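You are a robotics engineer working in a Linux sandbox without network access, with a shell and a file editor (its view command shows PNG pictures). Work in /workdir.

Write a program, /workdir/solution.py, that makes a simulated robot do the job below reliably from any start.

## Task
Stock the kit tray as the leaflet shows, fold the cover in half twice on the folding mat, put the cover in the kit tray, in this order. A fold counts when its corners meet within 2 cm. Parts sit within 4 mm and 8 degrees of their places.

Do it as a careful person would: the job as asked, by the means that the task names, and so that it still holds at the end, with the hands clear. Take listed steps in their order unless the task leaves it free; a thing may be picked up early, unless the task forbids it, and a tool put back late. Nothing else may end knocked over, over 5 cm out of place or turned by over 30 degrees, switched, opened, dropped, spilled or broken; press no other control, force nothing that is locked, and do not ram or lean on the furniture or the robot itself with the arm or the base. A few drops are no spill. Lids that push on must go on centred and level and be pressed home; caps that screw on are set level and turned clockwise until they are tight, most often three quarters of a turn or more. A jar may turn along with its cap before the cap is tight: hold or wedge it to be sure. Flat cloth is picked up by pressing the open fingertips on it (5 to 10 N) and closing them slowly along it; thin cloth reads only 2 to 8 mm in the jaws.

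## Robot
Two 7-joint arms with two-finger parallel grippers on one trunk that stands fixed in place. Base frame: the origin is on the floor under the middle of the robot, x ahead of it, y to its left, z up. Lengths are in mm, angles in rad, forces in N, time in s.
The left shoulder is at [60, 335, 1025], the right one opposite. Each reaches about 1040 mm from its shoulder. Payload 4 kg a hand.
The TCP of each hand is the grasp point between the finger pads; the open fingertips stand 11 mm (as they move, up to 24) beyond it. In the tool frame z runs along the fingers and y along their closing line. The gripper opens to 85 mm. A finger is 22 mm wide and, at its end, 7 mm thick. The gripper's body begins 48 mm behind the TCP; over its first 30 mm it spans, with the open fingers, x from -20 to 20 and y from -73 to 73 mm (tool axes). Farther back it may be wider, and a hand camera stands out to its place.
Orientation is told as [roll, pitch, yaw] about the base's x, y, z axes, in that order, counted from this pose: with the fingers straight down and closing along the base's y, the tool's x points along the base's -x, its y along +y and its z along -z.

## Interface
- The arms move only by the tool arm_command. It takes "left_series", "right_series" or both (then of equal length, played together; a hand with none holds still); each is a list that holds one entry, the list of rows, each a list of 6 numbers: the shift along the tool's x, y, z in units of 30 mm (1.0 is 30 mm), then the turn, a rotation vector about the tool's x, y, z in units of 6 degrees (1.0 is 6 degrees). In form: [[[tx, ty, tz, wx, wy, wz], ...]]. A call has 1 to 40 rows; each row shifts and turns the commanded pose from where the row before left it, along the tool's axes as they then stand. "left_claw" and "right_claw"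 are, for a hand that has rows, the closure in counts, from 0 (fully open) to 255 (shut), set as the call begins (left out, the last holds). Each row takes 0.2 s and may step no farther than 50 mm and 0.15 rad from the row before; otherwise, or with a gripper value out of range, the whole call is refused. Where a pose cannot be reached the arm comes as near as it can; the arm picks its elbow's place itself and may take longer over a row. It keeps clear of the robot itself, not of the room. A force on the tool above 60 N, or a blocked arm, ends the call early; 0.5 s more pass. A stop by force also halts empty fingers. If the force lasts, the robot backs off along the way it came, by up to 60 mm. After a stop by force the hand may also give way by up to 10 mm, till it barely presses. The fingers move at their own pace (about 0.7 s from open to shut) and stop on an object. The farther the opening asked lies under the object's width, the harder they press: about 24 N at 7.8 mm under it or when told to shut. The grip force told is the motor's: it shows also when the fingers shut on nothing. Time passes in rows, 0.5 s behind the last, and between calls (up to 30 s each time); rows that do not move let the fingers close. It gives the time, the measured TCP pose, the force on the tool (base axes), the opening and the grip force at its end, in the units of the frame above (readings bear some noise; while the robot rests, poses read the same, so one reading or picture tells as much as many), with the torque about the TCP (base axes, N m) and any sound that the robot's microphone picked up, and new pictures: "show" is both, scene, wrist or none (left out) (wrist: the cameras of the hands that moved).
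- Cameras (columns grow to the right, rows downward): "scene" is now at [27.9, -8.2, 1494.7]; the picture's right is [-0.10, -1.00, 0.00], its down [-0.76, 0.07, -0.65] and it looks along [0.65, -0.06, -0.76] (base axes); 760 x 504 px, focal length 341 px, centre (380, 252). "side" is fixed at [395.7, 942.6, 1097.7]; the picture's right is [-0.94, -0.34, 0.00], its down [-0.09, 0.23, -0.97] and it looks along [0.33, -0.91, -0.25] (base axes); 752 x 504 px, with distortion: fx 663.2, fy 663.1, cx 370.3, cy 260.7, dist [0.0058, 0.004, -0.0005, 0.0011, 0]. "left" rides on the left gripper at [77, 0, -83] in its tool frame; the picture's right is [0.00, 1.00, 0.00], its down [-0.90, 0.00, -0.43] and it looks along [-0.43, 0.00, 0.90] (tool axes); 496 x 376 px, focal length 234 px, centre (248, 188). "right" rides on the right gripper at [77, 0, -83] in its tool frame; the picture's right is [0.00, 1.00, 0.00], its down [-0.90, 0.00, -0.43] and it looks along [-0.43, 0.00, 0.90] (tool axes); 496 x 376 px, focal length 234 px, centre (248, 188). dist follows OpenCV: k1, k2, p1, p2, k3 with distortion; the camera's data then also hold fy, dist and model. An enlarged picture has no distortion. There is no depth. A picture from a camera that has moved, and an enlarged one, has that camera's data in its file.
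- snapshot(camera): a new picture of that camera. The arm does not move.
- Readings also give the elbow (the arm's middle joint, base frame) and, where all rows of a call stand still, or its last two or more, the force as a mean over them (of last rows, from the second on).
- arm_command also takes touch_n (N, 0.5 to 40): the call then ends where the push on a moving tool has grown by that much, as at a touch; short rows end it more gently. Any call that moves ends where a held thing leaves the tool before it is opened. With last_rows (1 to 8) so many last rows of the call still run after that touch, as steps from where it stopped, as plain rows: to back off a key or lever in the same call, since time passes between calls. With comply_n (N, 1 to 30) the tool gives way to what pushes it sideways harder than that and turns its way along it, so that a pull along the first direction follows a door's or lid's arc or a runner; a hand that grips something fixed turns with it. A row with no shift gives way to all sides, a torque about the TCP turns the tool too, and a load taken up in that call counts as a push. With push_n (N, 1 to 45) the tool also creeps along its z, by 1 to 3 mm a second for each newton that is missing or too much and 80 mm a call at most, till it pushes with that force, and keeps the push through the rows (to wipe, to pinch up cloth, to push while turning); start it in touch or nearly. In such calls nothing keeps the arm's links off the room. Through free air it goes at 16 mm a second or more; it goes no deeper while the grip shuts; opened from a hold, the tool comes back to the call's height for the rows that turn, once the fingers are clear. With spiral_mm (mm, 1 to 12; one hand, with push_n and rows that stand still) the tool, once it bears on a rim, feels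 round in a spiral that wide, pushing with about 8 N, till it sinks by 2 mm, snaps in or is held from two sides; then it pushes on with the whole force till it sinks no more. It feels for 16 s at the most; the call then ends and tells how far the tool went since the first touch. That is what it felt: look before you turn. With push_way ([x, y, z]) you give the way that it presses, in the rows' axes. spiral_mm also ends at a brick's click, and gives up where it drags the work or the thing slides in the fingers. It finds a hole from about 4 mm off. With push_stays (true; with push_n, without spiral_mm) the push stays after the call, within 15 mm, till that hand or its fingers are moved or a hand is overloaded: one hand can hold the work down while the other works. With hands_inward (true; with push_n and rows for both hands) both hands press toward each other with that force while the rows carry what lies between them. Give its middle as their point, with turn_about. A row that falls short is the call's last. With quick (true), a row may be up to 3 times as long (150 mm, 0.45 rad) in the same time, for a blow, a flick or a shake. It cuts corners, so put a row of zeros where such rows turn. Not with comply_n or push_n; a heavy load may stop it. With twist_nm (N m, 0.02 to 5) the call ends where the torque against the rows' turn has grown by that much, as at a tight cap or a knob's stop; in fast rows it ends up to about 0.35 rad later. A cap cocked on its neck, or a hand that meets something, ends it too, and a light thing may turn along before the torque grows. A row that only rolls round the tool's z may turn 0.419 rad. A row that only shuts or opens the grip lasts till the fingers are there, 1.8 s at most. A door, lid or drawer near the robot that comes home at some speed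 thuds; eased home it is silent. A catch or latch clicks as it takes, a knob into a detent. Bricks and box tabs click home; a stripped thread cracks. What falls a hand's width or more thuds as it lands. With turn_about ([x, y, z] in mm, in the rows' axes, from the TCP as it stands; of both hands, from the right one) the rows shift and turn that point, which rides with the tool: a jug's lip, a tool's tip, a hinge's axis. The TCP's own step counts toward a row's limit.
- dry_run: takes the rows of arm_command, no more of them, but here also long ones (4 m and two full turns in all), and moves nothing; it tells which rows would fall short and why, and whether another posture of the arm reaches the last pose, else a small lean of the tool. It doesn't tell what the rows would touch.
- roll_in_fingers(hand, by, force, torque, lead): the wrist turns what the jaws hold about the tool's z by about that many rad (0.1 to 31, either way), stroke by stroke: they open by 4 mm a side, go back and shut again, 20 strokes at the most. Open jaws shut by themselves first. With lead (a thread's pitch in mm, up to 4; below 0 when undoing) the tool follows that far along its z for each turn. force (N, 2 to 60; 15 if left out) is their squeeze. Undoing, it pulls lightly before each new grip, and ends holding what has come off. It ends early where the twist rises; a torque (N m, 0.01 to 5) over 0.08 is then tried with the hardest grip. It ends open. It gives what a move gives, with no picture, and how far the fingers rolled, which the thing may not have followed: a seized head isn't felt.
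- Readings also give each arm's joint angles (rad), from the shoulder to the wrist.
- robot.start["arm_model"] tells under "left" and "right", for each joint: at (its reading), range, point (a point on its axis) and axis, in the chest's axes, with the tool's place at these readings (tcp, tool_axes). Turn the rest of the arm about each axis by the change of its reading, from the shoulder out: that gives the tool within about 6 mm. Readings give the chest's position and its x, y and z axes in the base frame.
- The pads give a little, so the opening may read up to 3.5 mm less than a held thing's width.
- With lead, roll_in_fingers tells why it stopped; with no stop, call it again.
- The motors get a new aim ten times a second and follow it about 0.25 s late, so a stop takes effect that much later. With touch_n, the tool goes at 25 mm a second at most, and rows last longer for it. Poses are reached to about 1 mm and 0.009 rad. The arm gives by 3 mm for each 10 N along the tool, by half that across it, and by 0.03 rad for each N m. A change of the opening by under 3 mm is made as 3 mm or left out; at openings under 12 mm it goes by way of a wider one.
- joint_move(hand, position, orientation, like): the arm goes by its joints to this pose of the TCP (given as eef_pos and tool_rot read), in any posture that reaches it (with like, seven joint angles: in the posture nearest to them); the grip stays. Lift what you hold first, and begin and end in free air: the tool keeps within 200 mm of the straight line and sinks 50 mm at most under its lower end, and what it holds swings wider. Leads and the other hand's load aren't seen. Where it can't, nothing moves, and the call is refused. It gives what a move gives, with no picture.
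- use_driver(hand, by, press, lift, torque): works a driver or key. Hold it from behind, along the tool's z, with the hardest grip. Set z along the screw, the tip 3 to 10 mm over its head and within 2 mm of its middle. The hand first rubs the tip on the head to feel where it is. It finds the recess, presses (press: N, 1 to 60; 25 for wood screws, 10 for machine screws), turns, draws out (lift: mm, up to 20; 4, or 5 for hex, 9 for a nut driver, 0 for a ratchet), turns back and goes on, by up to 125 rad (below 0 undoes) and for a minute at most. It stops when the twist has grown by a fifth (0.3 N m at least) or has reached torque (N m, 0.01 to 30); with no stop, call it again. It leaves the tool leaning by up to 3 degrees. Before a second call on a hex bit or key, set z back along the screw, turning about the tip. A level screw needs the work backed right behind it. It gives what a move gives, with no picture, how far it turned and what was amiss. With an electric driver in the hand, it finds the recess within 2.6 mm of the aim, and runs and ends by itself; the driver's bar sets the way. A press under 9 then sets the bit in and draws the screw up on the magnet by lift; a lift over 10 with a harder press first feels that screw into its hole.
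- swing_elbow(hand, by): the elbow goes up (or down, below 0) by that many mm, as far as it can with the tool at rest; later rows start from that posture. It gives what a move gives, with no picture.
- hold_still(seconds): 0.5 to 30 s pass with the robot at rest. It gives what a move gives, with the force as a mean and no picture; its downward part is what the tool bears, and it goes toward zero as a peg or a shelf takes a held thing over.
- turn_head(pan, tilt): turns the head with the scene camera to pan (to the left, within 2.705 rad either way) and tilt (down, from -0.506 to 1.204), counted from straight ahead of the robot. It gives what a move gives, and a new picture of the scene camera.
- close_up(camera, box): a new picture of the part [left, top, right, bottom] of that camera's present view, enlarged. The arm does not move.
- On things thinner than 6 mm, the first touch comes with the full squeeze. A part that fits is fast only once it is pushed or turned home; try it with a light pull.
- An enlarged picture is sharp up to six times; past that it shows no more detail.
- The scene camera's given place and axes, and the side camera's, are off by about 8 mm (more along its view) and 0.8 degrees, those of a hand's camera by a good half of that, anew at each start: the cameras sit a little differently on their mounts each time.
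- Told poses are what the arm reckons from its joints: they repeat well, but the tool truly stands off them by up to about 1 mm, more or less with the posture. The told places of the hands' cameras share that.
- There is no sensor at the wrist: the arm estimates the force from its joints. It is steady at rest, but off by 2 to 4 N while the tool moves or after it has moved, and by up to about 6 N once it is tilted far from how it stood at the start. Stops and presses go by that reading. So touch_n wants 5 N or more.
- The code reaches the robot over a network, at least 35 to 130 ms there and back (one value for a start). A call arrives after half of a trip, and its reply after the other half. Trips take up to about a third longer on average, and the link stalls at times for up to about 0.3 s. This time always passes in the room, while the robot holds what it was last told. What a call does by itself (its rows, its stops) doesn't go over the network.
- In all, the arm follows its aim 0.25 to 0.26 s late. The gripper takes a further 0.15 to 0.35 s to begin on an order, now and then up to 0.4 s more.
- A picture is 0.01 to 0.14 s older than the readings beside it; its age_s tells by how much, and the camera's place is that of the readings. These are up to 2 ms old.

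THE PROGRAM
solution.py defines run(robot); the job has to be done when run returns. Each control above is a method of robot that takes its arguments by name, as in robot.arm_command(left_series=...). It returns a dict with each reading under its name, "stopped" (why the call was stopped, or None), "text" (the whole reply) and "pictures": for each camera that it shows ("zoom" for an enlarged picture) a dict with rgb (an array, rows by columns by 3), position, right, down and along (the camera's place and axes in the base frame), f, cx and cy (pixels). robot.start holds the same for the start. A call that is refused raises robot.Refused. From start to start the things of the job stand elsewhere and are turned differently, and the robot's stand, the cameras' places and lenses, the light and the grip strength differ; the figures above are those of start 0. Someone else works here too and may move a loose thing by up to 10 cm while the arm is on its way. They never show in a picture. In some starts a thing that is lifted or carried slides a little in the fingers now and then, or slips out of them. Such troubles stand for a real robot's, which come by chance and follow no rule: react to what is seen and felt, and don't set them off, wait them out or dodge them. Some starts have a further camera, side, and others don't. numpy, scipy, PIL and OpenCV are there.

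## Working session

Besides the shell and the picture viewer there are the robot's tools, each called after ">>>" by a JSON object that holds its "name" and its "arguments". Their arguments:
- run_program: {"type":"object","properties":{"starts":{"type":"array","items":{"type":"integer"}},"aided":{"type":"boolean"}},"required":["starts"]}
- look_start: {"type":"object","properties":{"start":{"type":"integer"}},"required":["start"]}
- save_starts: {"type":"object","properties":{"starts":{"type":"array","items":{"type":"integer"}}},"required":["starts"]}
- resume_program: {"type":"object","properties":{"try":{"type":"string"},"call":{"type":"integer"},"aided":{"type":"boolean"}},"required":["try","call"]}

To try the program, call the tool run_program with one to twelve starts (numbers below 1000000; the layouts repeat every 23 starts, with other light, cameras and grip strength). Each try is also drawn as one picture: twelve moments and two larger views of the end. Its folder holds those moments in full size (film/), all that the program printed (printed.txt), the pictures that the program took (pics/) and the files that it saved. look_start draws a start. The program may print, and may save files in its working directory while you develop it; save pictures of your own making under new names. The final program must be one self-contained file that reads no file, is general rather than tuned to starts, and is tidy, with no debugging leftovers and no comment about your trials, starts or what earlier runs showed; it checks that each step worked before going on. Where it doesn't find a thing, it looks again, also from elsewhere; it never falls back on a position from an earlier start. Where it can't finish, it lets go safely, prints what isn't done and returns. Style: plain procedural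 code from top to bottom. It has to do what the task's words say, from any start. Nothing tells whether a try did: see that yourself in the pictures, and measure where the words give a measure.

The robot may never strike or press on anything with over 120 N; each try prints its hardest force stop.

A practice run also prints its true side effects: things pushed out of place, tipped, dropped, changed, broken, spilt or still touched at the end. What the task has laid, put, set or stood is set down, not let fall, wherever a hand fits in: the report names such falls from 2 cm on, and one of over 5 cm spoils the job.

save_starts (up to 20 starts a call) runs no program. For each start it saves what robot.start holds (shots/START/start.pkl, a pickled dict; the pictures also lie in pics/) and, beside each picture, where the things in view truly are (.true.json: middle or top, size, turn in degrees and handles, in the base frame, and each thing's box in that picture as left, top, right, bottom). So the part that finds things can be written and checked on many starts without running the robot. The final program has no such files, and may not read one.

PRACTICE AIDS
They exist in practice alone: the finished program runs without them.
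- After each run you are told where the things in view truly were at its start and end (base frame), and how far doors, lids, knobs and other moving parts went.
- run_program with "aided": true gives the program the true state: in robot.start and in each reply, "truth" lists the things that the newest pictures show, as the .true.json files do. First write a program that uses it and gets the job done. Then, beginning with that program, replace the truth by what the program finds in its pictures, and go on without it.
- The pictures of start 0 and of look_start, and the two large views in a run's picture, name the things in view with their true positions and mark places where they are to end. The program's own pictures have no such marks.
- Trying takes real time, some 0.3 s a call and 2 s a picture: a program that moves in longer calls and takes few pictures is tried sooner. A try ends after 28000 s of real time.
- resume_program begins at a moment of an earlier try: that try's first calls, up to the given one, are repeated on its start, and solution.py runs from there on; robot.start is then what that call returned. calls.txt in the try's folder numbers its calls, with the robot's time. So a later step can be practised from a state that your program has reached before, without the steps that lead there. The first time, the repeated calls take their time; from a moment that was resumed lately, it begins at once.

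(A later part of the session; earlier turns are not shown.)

```bash
cd /workdir && cat dev/fold.py
```

```text
def lip_pose(x, y, z, jaws):
    """The right hand pointing at the table's edge, with the end of its lower pad at this height over the table."""
    pose = vec(x, y, room["table"] + z, -np.pi / 2, CLAMP_LEAN, 0)
    pose[:3] += jaws / 2 * vec(np.cos(CLAMP_LEAN), 0, np.sin(CLAMP_LEAN)) - tip_length(jaws) * axes(pose)[:, 2]
    return pose


def come_to_edge(robot, x, y):
    route = [lip_pose(x - 20, max(y - 150, -30), 120, CLAMP), lip_pose(x - 10, y, 20, CLAMP), lip_pose(x, y, -26, CLAMP)]
    return move(robot, {"right": route}, grip={"right": CLAMP}, rest=1)


def feel_edge(robot):
    """Find the table's near edge by touching it until two touches agree."""
    near, y = room["mat"][0] - MAT_SIZE[0] / 2, max(room["mat"][1] - 100, 90)
    touches = [near - 50]
    come_to_edge(robot, near - 60, y)
    while len(touches) < 3 or abs(touches[-1] - touches[-2]) > 2.5:
        move(robot, {"right": lip_pose(touches[-1] - 10, y, -26, CLAMP)}, rest=1)
        if len(touches) > 7 or move(robot, {"right": lip_pose(near + 10, y, -26, CLAMP)}, step=4, touch_n=5):
            raise RuntimeError("the table's edge was not found")
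        touches.append(here("right")[0] - lip_pose(0, y, -26, CLAMP)[0])
    room["edge"] = touches[-1]
    LOG('C edge', touches)
    move(robot, {"right": [lip_pose(near - 70, y, -26, CLAMP), lip_pose(near - 80, y - 50, 120, CLAMP), parked("right")]})


def ends_along(picture, place, way, reach):
    """Where the cover begins and ends on the line through the place, counted along its bearing."""
    grid = lattice((-reach, -8), (reach + 0.1, 8.1), 0.5)
    run = grid[is_cover(plan_view(picture, local_to_base(np.r_[place, way], grid), mat_top() + 2)).mean(1) > 0.5, 0, 0]
    LOG('C along', place, round(way, 2), run[[0, -1]] if len(run) else None)
    return run[[0, -1]] if len(run) else vec(0, 0)


def middle_along(picture, place, way, length):
    first, last = ends_along(picture, place, way, length / 2 + 45)
    return (first + last) / 2 if abs(last - first - length) < 25 else None


def pinch_flat(robot, hand, pose, least=8):
    """Pinch up the top layer with both fingertips on the cloth."""
    for force in (least, least + 2):
        if not move(robot, {hand: [shifted(pose, z=30), shifted(pose, z=8)]}, grip={hand: PINCH}):
            return False
        if press_and_close(robot, hand, force):
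            return True
        move(robot, {hand: shifted(here(hand), z=6)}, rest=2, grip={hand: PINCH})
    return False


def first_fold(robot, corners):
    """Lift the cover by the middles of its sides, so that it hangs in halves, and draw it up over the table's edge."""
    depth = COVER_SIZE[0]
    across, ahead = unit(corners[2:].mean(0) - corners[:2].mean(0)), bearing(corners[1:3].mean(0) - corners[[0, 3]].mean(0))
    spots = {"left": corners[2:].mean(0) - 22 * across, "right": corners[:2].mean(0) + 22 * across}
    poses = {hand: pinch_pose(hand, spot, ahead) for hand, spot in spots.items()}
    if any(pose is None for pose in poses.values()):
        return False
    move(robot, {hand: shifted(pose, z=depth / 2 - 15) for hand, pose in poses.items()}, rest=2, grip={hand: PINCH for hand in HANDS})
    for hand, side in zip(HANDS, (1, -1)):
        off = middle_along(snap(robot, hand), spots[hand] - 14 * side * across, ahead, depth)
        if off is None:
            return False
        poses[hand][:2] += (off - 1) * heading(ahead)
    if not all(pinch_flat(robot, hand, pose) for hand, pose in poses.items()):
        return False
    points, yaws = {hand: pinch_point(hand)[:2] for hand in HANDS}, {hand: here(hand)[3] for hand in HANDS}
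    width, high, end = norm(points["left"] - points["right"]), depth / 2 + 35, depth / 2 - 31

    def abreast(*route):
        return {hand: [(room["edge"] + x, room["mat"][1] + side * width / 2, height, yaws[hand] - ahead) for x, height in route]
                for hand, side in zip(HANDS, (1, -1))}

    if not (carry_cloth(robot, {hand: [(*points[hand], height, yaws[hand]) for height in (100, high)] for hand in HANDS}, step=20)
            and carry_cloth(robot, abreast((-51, high), (-51, 110)), step=25)
            and carry_cloth(robot, abreast((39, 60), (end - 21, 24), (end, 12)), step=20)):
        return False
    stay(robot, HANDS, 3, grip={hand: 30 for hand in HANDS})
    carry_cloth(robot, abreast((end, 100)))
    return True


def clamp_overhang(robot, y):
    """Take both layers where they stand out over the table's edge: one finger under them, one over them."""
    x = room["edge"] - 1
    if not (come_to_edge(robot, x - 30, y)
            and move(robot, {"right": [lip_pose(x + dx, y, z, CLAMP) for dx, z in ((0, -26), (0, 9), (4, 11))]}, step=8)):
        return False
    for jaws in (40, 26, 13, 0):
        move(robot, {"right": lip_pose(x + 4, y, 11, jaws)}, grip={"right": jaws}, rest=1)
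    stay(robot, ["right"], 1)
    return opening("right") > 1.6


def second_fold(robot, corners):
    """Lift the strip by the middles of its long sides, draw it up over the table's edge and steer its fold toward the tray."""
    length, along = COVER_SIZE[1], bearing(corners[2:].mean(0) - corners[:2].mean(0))
    near, far = vec(room["edge"] + 15, corners[[0, 3], 1].mean()), corners[1:3].mean(0) - vec(26, 0)
    if not move(robot, {"left": shifted(pinch_pose("left", far, along), z=length / 2 - 20)}, rest=2, grip={"left": PINCH}):
        return False
    picture = snap(robot, "left")
    offs = [middle_along(picture, place, along, length) for place in (near, far)]
    crease = ends_along(picture, far, 0, 60)[1]
    if None in offs or abs(crease - 26) > 20:
        return False
    far += (crease - 26, offs[1] + 2.7)
    if not (clamp_overhang(robot, near[1] + offs[0] - 0.5) and pinch_flat(robot, "left", pinch_pose("left", far, along))):
        return False
    left, right, yaw = pinch_point("left"), pinch_point("right"), here("left")[3]
    (x, y, _), half, quarter = (left + right) / 2, (left - right)[0] / 2, np.pi / 2

    def carry(*route, step=15):
        goals = {"left": [], "right": []}
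        for x, y, height, way, roll in route:
            goals["left"].append(held_at("left", vec(x, y) + half * heading(way), height, yaw + way))
            pose = np.r_[vec(x, y) - half * heading(way), mat_top() + height + 2, way - quarter - roll, 1.25 * heading(way)]
            goals["right"].append(shifted(pose, *-tip_length(0) * axes(pose)[:, 2]))
        return all(pose is not None for pose in goals["left"]) and move(robot, goals, step=step) and all(map(grips_cloth, HANDS))

    edge, lane, high, roll = room["edge"], min(room["mat"][1] + 90, 290), length / 2 + 14, 1.45
    goal = room["tray"][0] + 9 - 0.3 * max(room["mat"][1] - 170, 0)
    bend = [(goal - 110 + 110 * np.sin(way), lane - 110 + 110 * np.cos(way), 14, quarter - way, roll) for way in np.linspace(0, quarter, 7)]
    if not (carry((x, y, 20, 0, 0), (x + 30, y, 120, 0, 0), (x + 40, y, high, 0, 0), step=20)
            and carry((x + 20, lane, high, quarter / 3, 0), (x - 30, lane, high, quarter * 2 / 3, 0), (edge - 52, lane, high, quarter, 0),
                      (edge - 52, lane, 70, quarter, 0), step=25)
            and carry((edge + 23, lane, 35, quarter, roll / 2), (edge + 83, lane, 16, quarter, roll), bend[0])
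            and carry(*bend[1:])
            and carry((goal, room["mat"][1] - 218, 14, 0, roll))):
        return False
    stay(robot, HANDS, 3, grip={"left": 30, "right": 14})
    poses = {hand: here(hand) for hand in HANDS}
    move(robot, {"left": [shifted(poses["left"], z=25), shifted(poses["left"], z=100)],
                 "right": [shifted(poses["right"], x=-30, z=10), shifted(poses["right"], x=-60, z=100)]}, step=12)
    return True


def packet_frame(corners):
    """The frame at the packet's loose corners: x along its open side, away from the robot, and y away from the last fold."""
    return np.r_[corners[3], bearing(corners[2:].mean(0) - corners[:2].mean(0)) - np.pi / 2]


def first_lines(view):
    """In each row of a plan view, the index at which the top layer ends: at a fine line or with the cloth."""
    shade = cv2.GaussianBlur(np.log(np.ascontiguousarray(view).sum(-1) + 10), (0, 0), 0.8, sigmaY=3)
    sharp = np.abs(shade - cv2.GaussianBlur(shade, (0, 1), 2))
    return np.argmax((sharp > 0.008 + 4 * np.median(sharp)) | ~is_cover(view), axis=1)


def corners_in(picture, frame):
    """In the packet's frame: the top layer's corner, and the corners of lower layers that stand out beyond it."""
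    outline = cover_outline(picture, frame[:2] - 80, frame[:2] + 80)
    if outline is None:
        raise RuntimeError("the folded cover's corners were not found")
    outline = base_to_local(frame, outline)
    inward = outline @ (1, -1)
    tips = outline[(inward == minimum_filter1d(inward, 7, mode="wrap")) & (inward < inward.min() + 32)]
    top = outer = outline[np.argmin(inward)]
    for _ in range(3):
        grid = lattice((top[0] + 4, outer[1] - 42), (top[0] + 28, outer[1] + 30), 0.4)
        y = outer[1] - 42 + 0.4 * np.median(first_lines(plan_view(picture, local_to_base(frame, grid), mat_top() + 1.5)))
        grid = lattice((outer[0] - 30, y - 18), (outer[0] + 28, y - 2), 0.4)[::-1].transpose(1, 0, 2)
        top = vec(outer[0] + 28 - 0.4 * np.median(first_lines(plan_view(picture, local_to_base(frame, grid), mat_top() + 1.5))), y)
    lower = tips[np.linalg.norm(tips - top, axis=1) > 5]
    return top, lower if len(lower) else tips


def see_corners(robot, hand, frame):
    """Look at the packet's loose corners from beyond them: the top one, its way to the lower ones, and their spread."""
    pose = np.r_[at_level(local_to_base(frame, (-40, 75)), mat_top() + 200), home_yaw(hand) + np.pi / 2 + frame[2], 0, 0]
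    move(robot, {hand: shifted(pose, *-axes(pose) @ HAND_CAMERA)}, rest=2, grip={hand: 85})
    region = at_level(local_to_base(frame, lattice((-45, -85), (96, 46), 10)), mat_top())
    top, lower = corners_in(zoom_on(robot, hand, snap(robot, hand), region), frame)
    LOG('C view', '#%d' % _D['n'], True, hand, frame.tolist(), (-40, 75), 200, 0, _D.get('idx'))
    way = (lower.min(0) + lower.max(0)) / 2 - top + (3.5, -6 if len(lower) == 1 else -4)
    LOG('C corners', top, lower.round().tolist(), 'way', way)
    DELTA('seen')
    return top, way, np.linalg.norm(lower[:, None] - lower, axis=-1).max()


def pull_top(robot, hand, frame, spot, way):
    """Pinch up the top layer at a spot of the packet's frame, and put it down again farther along this way."""
    pose = pinch_pose(hand, local_to_base(frame, spot), frame[2] + np.pi / 2)
    if pose is not None and move(robot, {hand: shifted(pose, z=80)}, grip={hand: PINCH}) and pinch_flat(robot, hand, pose, 6.5):
        DELTA('top pinch %.1f' % opening(hand))
        one_layer = opening(hand) < 4
        lifted, shift = shifted(here(hand), z=12), local_to_base(frame, way * one_layer + (0, 2)) - frame[:2]
        move(robot, {hand: [lifted, shifted(lifted, *shift), shifted(lifted, *shift, -6)]}, step=6, rest=1)
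    stay(robot, [hand], 3, grip={hand: 30})
    move(robot, {hand: shifted(here(hand), z=90)}, step=20)


def match_corners(robot, hand, corners, lead=None):
    """Draw the top layer's corner onto the lower ones; true if all the corners that show then meet.

    With a lead, the corner is drawn that much farther, and a packet whose lower layers do not match is left alone.
    """
    frame = packet_frame(corners)
    for attempt in range(3):
        top, way, spread = see_corners(robot, hand, frame)
        if lead is not None and (spread > 18 or way[0] < -13 - 9 * attempt):
            return False
        if norm(way) < 8 + 2 * attempt or attempt == 2:
            break
        pull_top(robot, hand, frame, top + (45, -P['inset']), way + (0, lead or 0))
    return spread < 20 and norm(way) < 12


def pinch_fold(robot, corners, inset):
    """Pinch along the middle of the last fold, which gathers all layers."""
    frame, fold = packet_frame(corners), vec(corners[:, 0].mean(), corners[:2, 1].mean())
    inward = heading(frame[2] + np.pi / 2)
    poses = [pinch_pose("right", fold + inset * inward, frame[2] - change) for change in np.arange(0, 0.8, 0.05)]
    pose = next((pose for pose in poses if pose is not None and norm(pose[4:]) < 0.55), None)
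    if pose is None or not move(robot, {"right": shifted(pose, z=90)}, rest=2, grip={"right": PINCH}):
        return False
    pose = shifted(pose, *inward * ends_along(snap(robot, "right"), fold, bearing(inward), 40)[0])
    move(robot, {"right": shifted(pose, z=40)})
    move(robot, {"right": shifted(pose, z=10)}, step=5, touch_n=7)
    return press_and_close(robot, "right")


def draw_into_bay(robot):
    """Draw the packet, held low by its fold, over the rim into the tray's large bay."""
    rim, start = TRAY_SIZE[1] / 2, here("right")
    x, y = base_to_local(room["tray"], pinch_point("right"))
    stations = [(0.25, rim + 65, 34), (0.2, rim + 35, 42), (0.1, rim - 30, 42), (0, rim - 110, 25), (0, -62, 16), (0, -82, 14)]
    route = [(*local_to_base(room["tray"], (BAY - 4 + over * (BAY - 4 - x), along)), height, start[3])
             for over, along, height in stations if along < max(y - 25, -70)]
    if move(robot, {"right": shifted(start, z=12)}, step=8):
        carry_cloth(robot, {"right": route}, step=15)


def see_packet(robot):
    """The cover's outline anywhere between the mat and the tray, seen from the right hand, or None."""
    move(robot, {"right": over_tray(-90, 100, 330, -np.pi, 0.3)}, rest=2, grip={"right": 85})
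    picture = blacked(snap(robot, "right"), [middle + solid(kind, (-2, 0)) for kind, middle in known_parts()])
    return cover_outline(picture, room["tray"][:2] - 220, room["mat"][:2] + MAT_SIZE / 2)


def is_rectangle(outline, size):
    corners = corners_of(outline)
    excess = sides_of(corners).reshape(2, 2) - size
    LOG('C quad', corners.astype(int).tolist(), excess.ravel(), 'ragged %.1f' % raggedness(outline, corners))
    return raggedness(outline, corners) < 35 and np.abs(excess).max() < 30


def stow_cover(robot, corners):
    """Bring the packet into the tray; gives its corners there, or None if it has come apart on the way."""
    bay = np.r_[local_to_base(room["tray"], (BAY, 0)), room["tray"][2]]
    for attempt in range(6):
        TAG('stow', attempt)
        if pinch_fold(robot, corners, 9 + 3 * (attempt % 3)):
            DELTA('pinched')
            draw_into_bay(robot)
        stay(robot, ["right"], 3, grip={"right": 26 if grips_cloth("right") else PINCH})
        rise(robot, 150)
        outline = see_packet(robot)
        DELTA('end')
        C(robot, 'end', 'none')
        if outline is None:
            break
        LOG('C bay', outside(bay, BAY_SIZE, outline).max())
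        corners = corners_of(outline)
        if not is_rectangle(outline, COVER_SIZE / 2):
            return None
        if outside(bay, BAY_SIZE, outline).max() < 6:
            return corners
    raise RuntimeError("the folded cover could not be put into the tray")


def fold_cover(robot, strict):
    """Spread the cover and fold it twice; gives the packet's corners, or None if it has to be done again."""
    corners = spread_cover(robot)
    C(robot, 'flat')
    MARK()
    TAG('fold 1')
    if not first_fold(robot, corners):
        return None
    outline = see_cover(robot)
    C(robot, 'strip')
    TAG('fold 2')
    if not (is_rectangle(outline, COVER_SIZE / (2, 1)) and second_fold(robot, corners_of(outline))):
        return None
    outline = see_cover(robot)
    C(robot, 'packet')
    TAG('match')
    if not (is_rectangle(outline, COVER_SIZE / 2) and (match_corners(robot, "left", corners_of(outline), 4) or not strict)):
        return None
    outline = see_cover(robot)
    C(robot, 'tidy')
    return corners_of(outline) if is_rectangle(outline, COVER_SIZE / 2) else None


def pack_cover(robot):
    park(robot)
    feel_edge(robot)
    room["scene"] = developed("scene", face_head(robot, room["mat"][:2] - vec(0, 100)))
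    LOG('ROOM', {k: v for k, v in room.items() if k not in ('arm_model', 'scene')})
    for attempt in range(6):
        corners = fold_cover(robot, attempt < 4)
        corners = None if corners is None else stow_cover(robot, corners)
        if corners is not None:
            if not match_corners(robot, "right", corners):
                print("Not done as asked: the cover lies in the tray, but its corners seem not to meet.")
            return
        LOG('C again')
        give_up_hold(robot)
    raise RuntimeError("the cover could not be folded")
```

```bash
cd /workdir && cat dev/motion.py dev/survey.py
```

```text
def vec(*values):
    return np.array(values, float)


def norm(v):
    return float(np.linalg.norm(v))


def unit(v):
    return np.asarray(v, float) / max(norm(v), 1e-9)


def heading(angle):
    return vec(np.cos(angle), np.sin(angle))


def bearing(v):
    return float(np.arctan2(v[1], v[0]))


def wrap(angle, period=2 * np.pi):
    return (angle + period / 2) % period - period / 2


def turn(rotvec):
    return cv2.Rodrigues(np.array(rotvec, float))[0]


def axes(pose):
    return turn([pose[5], -pose[4], 0]) @ turn([0, 0, pose[3]]) @ HAND_DOWN


def home_yaw(hand):
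    return np.pi if hand == "left" else -np.pi


def measured(hand):
    return (np.array(now[hand + "_eef_pos"], float),
            Rotation.from_euler("xyz", now[hand + "_tool_rot"]).as_matrix() @ HAND_DOWN)


def here(hand):
    place, frame = measured(hand)
    lean = unit(frame[:2, 2]) * np.arccos(np.clip(-frame[2, 2], -1, 1))
    upright = turn([-lean[1], lean[0], 0]) @ frame
    last = now.get(hand + "_yaw", home_yaw(hand) - np.sign(home_yaw(hand)) * now[hand + "_joint angles"][6])
    return np.r_[place, last + wrap(bearing(-upright[:, 0]) - last), lean]


def opening(hand):
    return now[hand + "_gripper_width"]


def tip_length(width):
    return np.sqrt(57.7 ** 2 - (width / 2 - 5.2) ** 2) - 33.0


def counts(width):
    return int(np.clip(round(255 * (1 - width / 85.0)), 0, 255))


def yaw_for(hand, closing):
    return home_yaw(hand) + wrap(closing - np.pi / 2 - home_yaw(hand), np.pi)


def forearm_way(hand, wrist):
    span, along = norm(wrist - SHOULDER[hand]), unit(wrist - SHOULDER[hand])
    at_wrist = np.arccos(np.clip((span ** 2 + FOREARM ** 2 - UPPER_ARM ** 2) / (2 * span * FOREARM), -1, 1))
    return np.cos(at_wrist) * along - np.sin(at_wrist) * unit(UP - along[2] * along)


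def within_reach(hand, pose):
    fingers = axes(pose)[:, 2]
    wrist = pose[:3] - WRIST_TO_TCP * fingers
    return 300 < norm(wrist - SHOULDER[hand]) < 722 and forearm_way(hand, wrist) @ fingers > np.cos(1.8)


def reaching(hand, place, yaw, way=None, least=0.0, most=1.4, tip=0.0):
    """The least leaning pose that brings the point this far beyond the TCP to the place, or None."""
    outward = unit((place - SHOULDER[hand])[:2])
    way = outward if way is None else way * np.copysign(1, way @ outward)
    for lean in np.arange(least, most, 0.02):
        pose = np.r_[place, yaw, lean * way]
        pose[:3] -= tip * axes(pose)[:, 2]
        if within_reach(hand, pose):
            return pose
    return None


def arm_frames(hand, joints):
    model = room["arm_model"][hand]
    frame, shift, points, lines = np.eye(3), np.array(now["chest position"], float), [], []
    for point, axis, change in zip(np.array(model["point"]), model["axis"], joints - np.array(model["at"])):
        points.append(frame @ point + shift)
        lines.append(frame @ axis)
        step = turn(unit(axis) * change)
        shift, frame = shift + frame @ (point - step @ point), frame @ step
    return frame @ model["tcp"] + shift, frame @ np.transpose(model["tool_axes"]), np.array(points), np.array(lines)


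def follow(hand, joints, pose):
    for _ in range(3):
        place, frame, points, lines = arm_frames(hand, joints)
        error = np.r_[(pose[:3] - place) / 1000, Rotation.from_matrix(axes(pose) @ frame.T).as_rotvec()]
        jacobian = np.r_[np.cross(lines, place - points).T / 1000, lines.T]
        joints = joints + jacobian.T @ np.linalg.solve(jacobian @ jacobian.T + 1e-4 * np.eye(6), error)
    return joints


def elbow_sag(hand, joints):
    points = arm_frames(hand, joints)[2]
    along = unit(points[5] - points[1])
    elbow = points[3] - points[1]
    elbow -= (elbow @ along) * along
    return (unit(UP - along[2] * along) * norm(elbow) - elbow)[2], points[3]


def rows_before_elbow_strays(hand, path, raised):
    joints = np.array(now[hand + "_joint angles"], float)
    most = max(110, raised * (elbow_sag(hand, joints)[0] + 70))
    for done, pose in enumerate(path):
        joints = follow(hand, joints, pose)
        sag, elbow = elbow_sag(hand, joints)
        if sag > most or (sag > 8 and elbow[1] < room["wall"] + 120):
            return done
    return len(path)


def note(reply):
    now.update(reply)
    now.update({hand + "_yaw": here(hand)[3] for hand in HANDS})
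    return reply


def rows_along(start, path):
    place, frame, rows = start[:3], axes(start), []
    for pose in path:
        spin = Rotation.from_matrix(frame.T @ axes(pose)).as_rotvec()
        rows.append(np.r_[frame.T @ (pose[:3] - place) / 30, np.degrees(spin) / 6].tolist())
        place, frame = pose[:3], axes(pose)
    return rows


def move(robot, goals, step=42.0, rest=0, grip=None, **options):
    goals = {hand: np.atleast_2d(poses) for hand, poses in goals.items()}
    paths = {hand: [here(hand)] for hand in goals}
    for leg in range(max(len(poses) for poses in goals.values())):
        changes = {hand: poses[min(leg, len(poses) - 1)] - paths[hand][-1] for hand, poses in goals.items()}
        count = 1 + int(max(max(norm(c[:3]) / step, (abs(c[3]) + norm(c[4:])) / 0.135) for c in changes.values()))
        for hand, change in changes.items():
            paths[hand] += list(paths[hand][-1] + np.outer(np.arange(1, count + 1) / count, change))
    paths = {hand: path[1:] + [path[-1]] * rest for hand, path in paths.items()}
    options.update({hand + "_claw": counts(width) for hand, width in (grip or {}).items()})
    raised = False
    while True:
        clear = {hand: rows_before_elbow_strays(hand, path[:40], raised) for hand, path in paths.items()}
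        left = len(next(iter(paths.values())))
        count = min(clear.values())
        if not raised and count < min(left, 40):
            for hand in paths:
                if clear[hand] < min(left, 40) and elbow_sag(hand, now[hand + "_joint angles"])[0] > 3:
                    note(robot.swing_elbow(hand=hand, by=300))
            raised = True
            continue
        count = max(min([count] + [sum(abs(pose[3] - here(hand)[3]) < 2.9 for pose in path) for hand, path in paths.items()]), 1)
        series = {hand + "_series": [rows_along(here(hand), path[:count])] for hand, path in paths.items()}
        if note(robot.arm_command(**series, **options))["stopped"]:
            return False
        if any(norm(here(hand)[:3] - path[count - 1][:3]) > 15 or abs(here(hand)[3] - path[count - 1][3]) > 0.15
               for hand, path in paths.items()):
            return False
        if count == left:
            return True
        paths, raised = {hand: path[count:] for hand, path in paths.items()}, False


def stay(robot, hands, rows, grip=None, **options):
    options.update({hand + "_claw": counts(width) for hand, width in (grip or {}).items()})
    return note(robot.arm_command(**{hand + "_series": [[[0.0] * 6] * rows] for hand in hands}, **options))


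def shifted(pose, x=0.0, y=0.0, z=0.0):
    return pose + vec(x, y, z, 0, 0, 0)


def over_tray(x, y, z, yaw, lean=0.0):
    """A pose of the right hand given in the tray's frame, leaning towards its camera's side."""
    yaw += room["tray"][2]
    return np.r_[local_to_base(room["tray"], (x, y)), room["table"] + z, yaw, -lean * heading(yaw)]


def parked(hand):
    return vec(430, 600 if hand == "left" else -300, room["table"] + 260, home_yaw(hand), 0, 0)


def face_head(robot, place):
    pan = bearing(place[:2] - vec(30, 0))
    return note(robot.turn_head(pan=pan, tilt=0.83))["pictures"]["scene"]


def find_mat_and_tray(shots):
    pictures = [developed(camera, picture) for camera, picture in shots]
    table = table_level(pictures)
    mat = find_rectangle(pictures, MAT_SIZE, table)
    tray = None if mat is None else find_rectangle(pictures, TRAY_SIZE, table + 15, mat)
    if tray is not None:
        room.update(mat=mat, tray=tray, table=table)
    return tray is not None


def survey(robot):
    """Look at the table from several sides, calibrate the cameras on it and list the loose parts."""
    shots = [(camera, robot.start["pictures"][camera]) for camera in CAMERAS]
    sides = [0, 500, -500]
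    while not find_mat_and_tray(shots):
        if not sides:
            raise RuntimeError("the folding mat and the kit tray were not found")
        shots.append(("scene", face_head(robot, vec(720, sides.pop(0)))))
    room["wall"] = room["tray"][1] - 300
    room["scene"] = face_head(robot, room["mat"][:2] - vec(0, 120))
    mat, table, shots = room["mat"], room["table"], []
    lefts = [reaching("left", vec(mat[0] + x, mat[1] + y, table + z), yaw, least=lean) for x, y, z, yaw, lean in
             ((-70, 150, 280, 1.6, 0), (-130, 120, 290, 3.1, 0.35), (-150, 200, 170, 3.1, 0.2), (-70, 0, 280, 4.6, 0))]
    rights = [over_tray(*pose) for pose in ((-200, 110, 300, -1.57), (-265, -150, 300, -3.14, 0.3), (-200, 0, 170, -3.14, 0.25),
                                            (-200, -50, 290, -4.6), (-265, 150, 300, -3.14, 0.3))]
    for left, right in zip(lefts + [None], rights):
        move(robot, {"left": parked("left") if left is None else left, "right": right}, rest=2, grip={"left": 85, "right": 85})
        shots += [(hand, robot.snapshot(camera=hand)["pictures"][hand]) for hand in ("right", "left")[:1 + (left is not None)]]
    shots.append(("scene", robot.snapshot(camera="scene")["pictures"]["scene"]))
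    find_mat_and_tray(shots)
    balance_colours(shots)
    calibrate(shots, (36, 24, 14))
    views = [developed(camera, picture) for camera, picture in shots if camera == "right"]
    if calibrate(shots, (9, 9), find_parts(views)) > 0.6:
        raise RuntimeError("the cameras could not be calibrated on the mat and the tray")
    views = [developed(camera, picture) for camera, picture in shots if camera == "right"]
    room.update(wall=right_edge(views), parts=find_parts(views))


def look_again(robot, height=300):
    """Find the tray and the loose parts anew, from four places above them."""
    views = []
    for x, y in ((-275, -150), (-275, 0), (-275, 170), (-130, 0)):
        pose = over_tray(x, y, height, -np.pi, 0.3)
        pose[1] = max(pose[1], room["wall"] + 150)
        move(robot, {"right": pose}, rest=2, grip={"right": 85})
        views.append(snap(robot, "right"))
    level = room["table"] + TRAY_RIM
    for tray in (room["tray"], find_rectangle(views, TRAY_SIZE, level, room["mat"])):
        tray = None if tray is None else fit_rim(views, tray, TRAY_SIZE, level, True)
        if tray is not None:
            room["tray"] = tray
            break
    room["parts"] = find_parts(views)
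    return views
```

```bash
cd /workdir && cat dev/stock.py
```

```text
def hand_points(pose, width):
    """Points on the outside of the fingers, the wrist and the hand camera."""
    tip, half = tip_length(width), width / 2
    knuckle = np.clip(half + 35, 64, 73)
    points = [(x, half + y, z) for z in np.arange(tip, tip - 38, -6) for x in (-11, 0, 11) for y in (0, 4, 7.5)]
    points += [(x, half + 13.5, z) for z in np.arange(tip - 6, tip - 38, -6) for x in (-8, 0, 8)]
    points += [(a * x, y, z) for z in (tip - 39, -35, -48, -78) for a in (-1, 0, 1)
               for x, y in ((20, half + 2), (20, half + 18), (14, min(knuckle, half + 34 - z - 25)))]
    points += [(x, -y, z) for x, y, z in points]
    points += [(*radius * heading(angle), z) for z, radius in ((-80, 38), (-115, 40), (-150, 47), (-200, 47), (-310, 52))
               for angle in np.arange(0, 6.2, 0.4)]
    points += [(x, y, z) for x in (60, 80, 98) for y in (-16, 0, 16) for z in (-60, -105)]
    return pose[:3] + np.array(points) @ axes(pose).T


def gap_to(points, kind, frame, foot=0.0):
    width, height, _ = PARTS[kind]
    if kind == "box":
        beside = outside(frame, vec(width, BOX_LENGTH), points)
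    else:
        beside = np.linalg.norm(points[:, :2] - frame[:2], axis=1) - width / 2
    return np.maximum(beside, points[:, 2] - room["table"] - foot - height).min()


def clearance(pose, width, others):
    """The least gap between the hand and the wall, the table, the tray, its kit and the other parts."""
    points = hand_points(pose, width)
    beside = (np.abs(base_to_local(room["tray"], points)[:, None] - TRAY_BLOCKS[:, :2]) - TRAY_BLOCKS[:, 2:4]).max(-1)
    gaps = [np.maximum(beside, points[:, 2:] - room["table"] - TRAY_BLOCKS[:, 4]).min(),
            points[:, 1].min() - room["wall"], points[:, 2].min() - room["table"] + 3]
    gaps += [gap_to(points, kind, place_in_tray(y), TRAY_FLOOR + foot) for kind, y, foot in room["stocked"]]
    return min(gaps + [gap_to(points, *part) for part in others])


def place_in_tray(y):
    return np.r_[local_to_base(room["tray"], (PEG_ROW, y)), room["tray"][2] + np.pi / 2]


def grasp_pose(kind, place, foot, yaw, lean, width):
    """The pose whose fingertips hold a part that stands on this level."""
    height = PARTS[kind][2] + tip_length(width) * np.cos(lean) + 5 * abs(lean)
    return np.r_[place[:2], foot + height, yaw, -lean * heading(yaw)]


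def plan_grasp(kind, frame, others, near):
    """Yaw, lean, width across the jaws and opening of the best grasp: clear, upright and near the given yaw."""
    if kind == "box":
        ways = [(wrap(frame[2], np.pi / 2) - quarter * np.pi / 2) for quarter in range(5)]
        ways = [(yaw, BOX_LENGTH if abs(np.cos(yaw - frame[2])) > 0.5 else PARTS[kind][0]) for yaw in ways]
    else:
        ways = [(yaw, PARTS[kind][0]) for yaw in -np.pi / 12 * np.arange(2, 21)]
    best = (np.inf, None)
    for lean in (0, 0.1, -0.1, 0.2, -0.2, 0.3, 0.45, 0.6):
        for (yaw, width), spare in ((way, spare) for way in ways if -5.4 < way[0] < -0.1 for spare in (18, 10)):
            cost = 25 * abs(lean) + abs(yaw - near) - 0.2 * spare + 12 * (width == BOX_LENGTH)
            pose, jaws = grasp_pose(kind, frame, room["table"], yaw, lean, width), min(width + spare, 85)
            if cost < best[0] and within_reach("right", shifted(pose, z=70)):
                cost += 2 * max(7 - clearance(pose, jaws, others), 0)
                best = min(best, (cost, (yaw, lean, width, jaws)), key=lambda entry: entry[0])
    return best[1]


def placing_yaw(kind, y, foot, lean):
    width, floor = PARTS[kind][0], room["table"] + TRAY_FLOOR + foot
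    yaws = room["tray"][2] - (vec(np.pi) if kind == "box" else np.arange(0.6, 5.3, 0.05))
    return max(yaws, key=lambda yaw: min(clearance(grasp_pose(kind, place_in_tray(y), floor, yaw, lean, width), width + 7,
                                                   room["parts"]), 5) - 0.4 * abs(yaw + 2.3))


def check_tray(robot, yaw):
    """Measure the tray with the hand turned as it will be when placing, so that the camera's error cancels."""
    pose = over_tray(*(vec(-50, 0) + 50 * heading(yaw)), 160, yaw, 0.3)
    if not move(robot, {"right": pose}, rest=2, grip={"right": 85}):
        return False
    tray = fit_rim([snap(robot, "right")], room["tray"], TRAY_SIZE, room["table"] + TRAY_RIM, True)
    LOG('tray', room["tray"], tray)
    if tray is not None:
        room["tray"] = tray
    return tray is not None


def spot_part(picture, kind, frame, radius):
    """The part's frame if the picture shows it within this distance of where it is expected."""
    level = room["table"] + PARTS[kind][1]
    if kind == "box":
        found = find_box([picture], level)
    else:
        grid = lattice(frame[:2] - 50, frame[:2] + 50, 2.0)
        scores = round_scores(picture, kind, grid, level) * (np.linalg.norm(grid - frame[:2], axis=-1) < radius)
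        hole = hole_in(picture, at_level(grid[peak(scores)], level)) if scores.max() > 0.25 else None
        found = None if hole is None else np.r_[hole[0][:2], 0]
    return found if found is not None and norm(found[:2] - frame[:2]) < radius else None


def rise(robot, height):
    """Go straight up, and only then back from the wall and from the limit of the arm's reach."""
    pose = here("right")
    top = shifted(pose, z=max(room["table"] + height - pose[2], 0))
    top = shifted(top, x=0 if within_reach("right", top) else -25, y=max(0, room["wall"] + 100 - pose[1]))
    return move(robot, {"right": [shifted(pose, z=min(70, top[2] - pose[2])), top]})


def approach(robot, pose, jaws):
    """Bring the open hand to 70 mm over a grasp; it turns only where it is well clear of the wall."""
    high = shifted(pose, y=max(0, room["wall"] + 150 - pose[1]), z=110)
    return move(robot, {"right": [shifted(high, x=0 if within_reach("right", high) else -25), shifted(pose, z=70)]},
                rest=2, grip={"right": jaws})


def close_on(robot, pose, width, jaws):
    move(robot, {"right": pose}, step=10, touch_n=8)
    if now["stopped"]:
        return False
    stay(robot, ["right"], 4, grip={"right": 0})
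    if abs(opening("right") - width) < 6:
        return True
    stay(robot, ["right"], 3, grip={"right": jaws})
    return False


def pick_part(robot, part, yaw, lean, width, jaws):
    """Grip a part that stands on the table, looking twice on the way down in case it has been moved."""
    kind, frame = part
    top = room["table"] + PARTS[kind][1]
    if not approach(robot, grasp_pose(kind, frame, room["table"], yaw, lean, width), jaws):
        return False
    for radius in (10, 5):
        found = spot_part(snap(robot, "right"), kind, frame, radius)
        LOG('spot', found)
        if found is None:
            return False
        yaw += wrap(found[2] - frame[2], np.pi)
        frame, pose = found, grasp_pose(kind, found, room["table"], yaw, lean, width)
        if radius == 10:
            move(robot, {"right": shifted(pose, z=top + 10 + tip_length(jaws) - pose[2])}, rest=2)
    if not close_on(robot, pose, width, jaws):
        return False
    room["parts"] = [other for other in room["parts"] if other is not part]
    place, tool = measured("right")
    room["held"] = dict(kind=kind, width=width, lean=lean, top=tool.T @ (at_level(frame, top) - place), hole=None,
                        axes=tool.T @ turn(UP * (here("right")[3] + np.pi / 2 * (width != BOX_LENGTH))))
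    check_hold(robot)
    return True


def check_hold(robot):
    """Measure where the held part's top is in the tool's axes; False if the part is gone or askew."""
    held = room["held"]
    if abs(opening("right") - held["width"]) > 6:
        return False
    place, tool = measured("right")
    top, lie, picture = place + tool @ held["top"], tool @ held["axes"], snap(robot, "right")
    if held["kind"] == "box":
        outline = body_outline(picture, is_red)
        if outline is None:
            return False
        fit = least_squares(lambda s: box_misses(picture, outline, top + tool @ s[:3], turn(tool[:, 1] * s[3]) @ lie),
                            np.zeros(4), loss="soft_l1", x_scale=[1, 1, 1, 0.03])
        LOG('hold box', held["top"], fit.x, np.percentile(np.abs(fit.fun), 80))
        held["top"] = held["top"] + fit.x[:3]
        return abs(fit.x[3]) < 0.12
    picture = zoom_on(robot, "right", picture, top + lattice((-22, -22), (23, 23), 44) @ lie[:, :2].T)
    hole = hole_in(picture, top, 12, lie)
    if hole is None:
        LOG('hold none')
        return False
    held["hole"] = held["hole"] or hole[1:]
    scale, squeeze = held["hole"][0] / hole[1], hole[2] / hole[1] * held["hole"][0] / held["hole"][1]
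    LOG('hold', held["top"], 'level', tool.T @ (hole[0] - place), 'scale %.3f squeeze %.3f' % (scale, squeeze), np.array(hole[1:]))
    if norm(hole[0] - top) > 1 or abs(scale - 1) > 0.02:
        top = picture["position"] + (hole[0] - picture["position"]) * scale
    else:
        top = hole[0]
    held["top"] = tool.T @ (top - place)
    return abs(squeeze - 1) < 0.1


def holding_at(place, foot, yaw):
    """The pose that puts the held part's foot on this level over the place."""
    held = room["held"]
    pose = np.r_[place[:2], foot + PARTS[held["kind"]][1], yaw, -held["lean"] * heading(yaw)]
    pose[:3] -= axes(pose) @ held["top"]
    return pose


def carry_to(robot, place, yaw):
    """Carry the held part over the place, no higher than it takes to clear what stands on the way."""
    start, turned = here("right"), here("right")[3]
    way = np.linspace(start[:2], place[:2], 20)
    things = [(frame, PARTS[kind][1]) for kind, frame in room["parts"]]
    things += [(place_in_tray(y), TRAY_FLOOR + foot + PARTS[kind][1]) for kind, y, foot in room["stocked"]]
    tops = [top for frame, top in things if np.linalg.norm(way - frame[:2], axis=1).min() < 80]
    foot = room["table"] + max(tops + [PEG_TOP]) + 9
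    origin = start[:3] + axes(start) @ room["held"]["top"]
    route = [holding_at(origin, foot, turned), holding_at(place, foot, yaw)]
    if start[1] < room["wall"] + 130:
        route.insert(1, holding_at(vec(origin[0], room["wall"] + 130), foot, turned))
    return move(robot, {"right": route}, step=28, rest=1)


def let_go(robot):
    stay(robot, ["right"], 3, grip={"right": min(opening("right") + 6.5, 85)})
    room["held"] = None
    rise(robot, 140)


def seat_part(robot, y, foot, yaw):
    """Carry the held part to its place in the tray and slide it home. True if it got there."""
    place, floor = place_in_tray(y), room["table"] + TRAY_FLOOR + foot
    entry = room["table"] + (TRAY_RIM if room["held"]["kind"] == "box" else PEG_TOP)
    if not (carry_to(robot, place, yaw) and check_hold(robot)):
        return False
    picture, level = snap(robot, "right"), room["table"] + TRAY_RIM
    marks = rim_points(picture, room["tray"], TRAY_SIZE, level, 12, True)
    LOG('rim', len(marks), np.median(rim_misses(picture, marks, room["tray"], TRAY_SIZE, level)) if len(marks) else None)
    seat = holding_at(place, floor, yaw)
    if not move(robot, {"right": holding_at(place, entry + 4, yaw)}, step=20, rest=1):
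        return False
    move(robot, {"right": shifted(seat, z=-6)}, step=5, touch_n=7)
    if here("right")[2] > seat[2] + 10:
        stay(robot, ["right"], 3, push_n=10, spiral_mm=5, push_way=(axes(seat).T @ -UP).tolist())
    LOG('seated', here("right") - seat)
    return here("right")[2] < seat[2] + 10


def stock_part(robot, kind, y, foot):
    near = placing_yaw(kind, y, foot, 0)
    plans = [(part, plan_grasp(*part, [other for other in room["parts"] if other is not part], near))
             for part in room["parts"] if part[0] == kind]
    plans = sorted(((part, plan) for part, plan in plans if plan is not None), key=lambda entry: abs(entry[1][1]))
    if not plans:
        return False
    part, plan = plans[0]
    LOG('plan', part, np.array(plan))
    if not (check_tray(robot, placing_yaw(kind, y, foot, plan[1])) and pick_part(robot, part, *plan)):
        return False
    return plan[2] != BOX_LENGTH and seat_part(robot, y, foot, placing_yaw(kind, y, foot, plan[1]))
```

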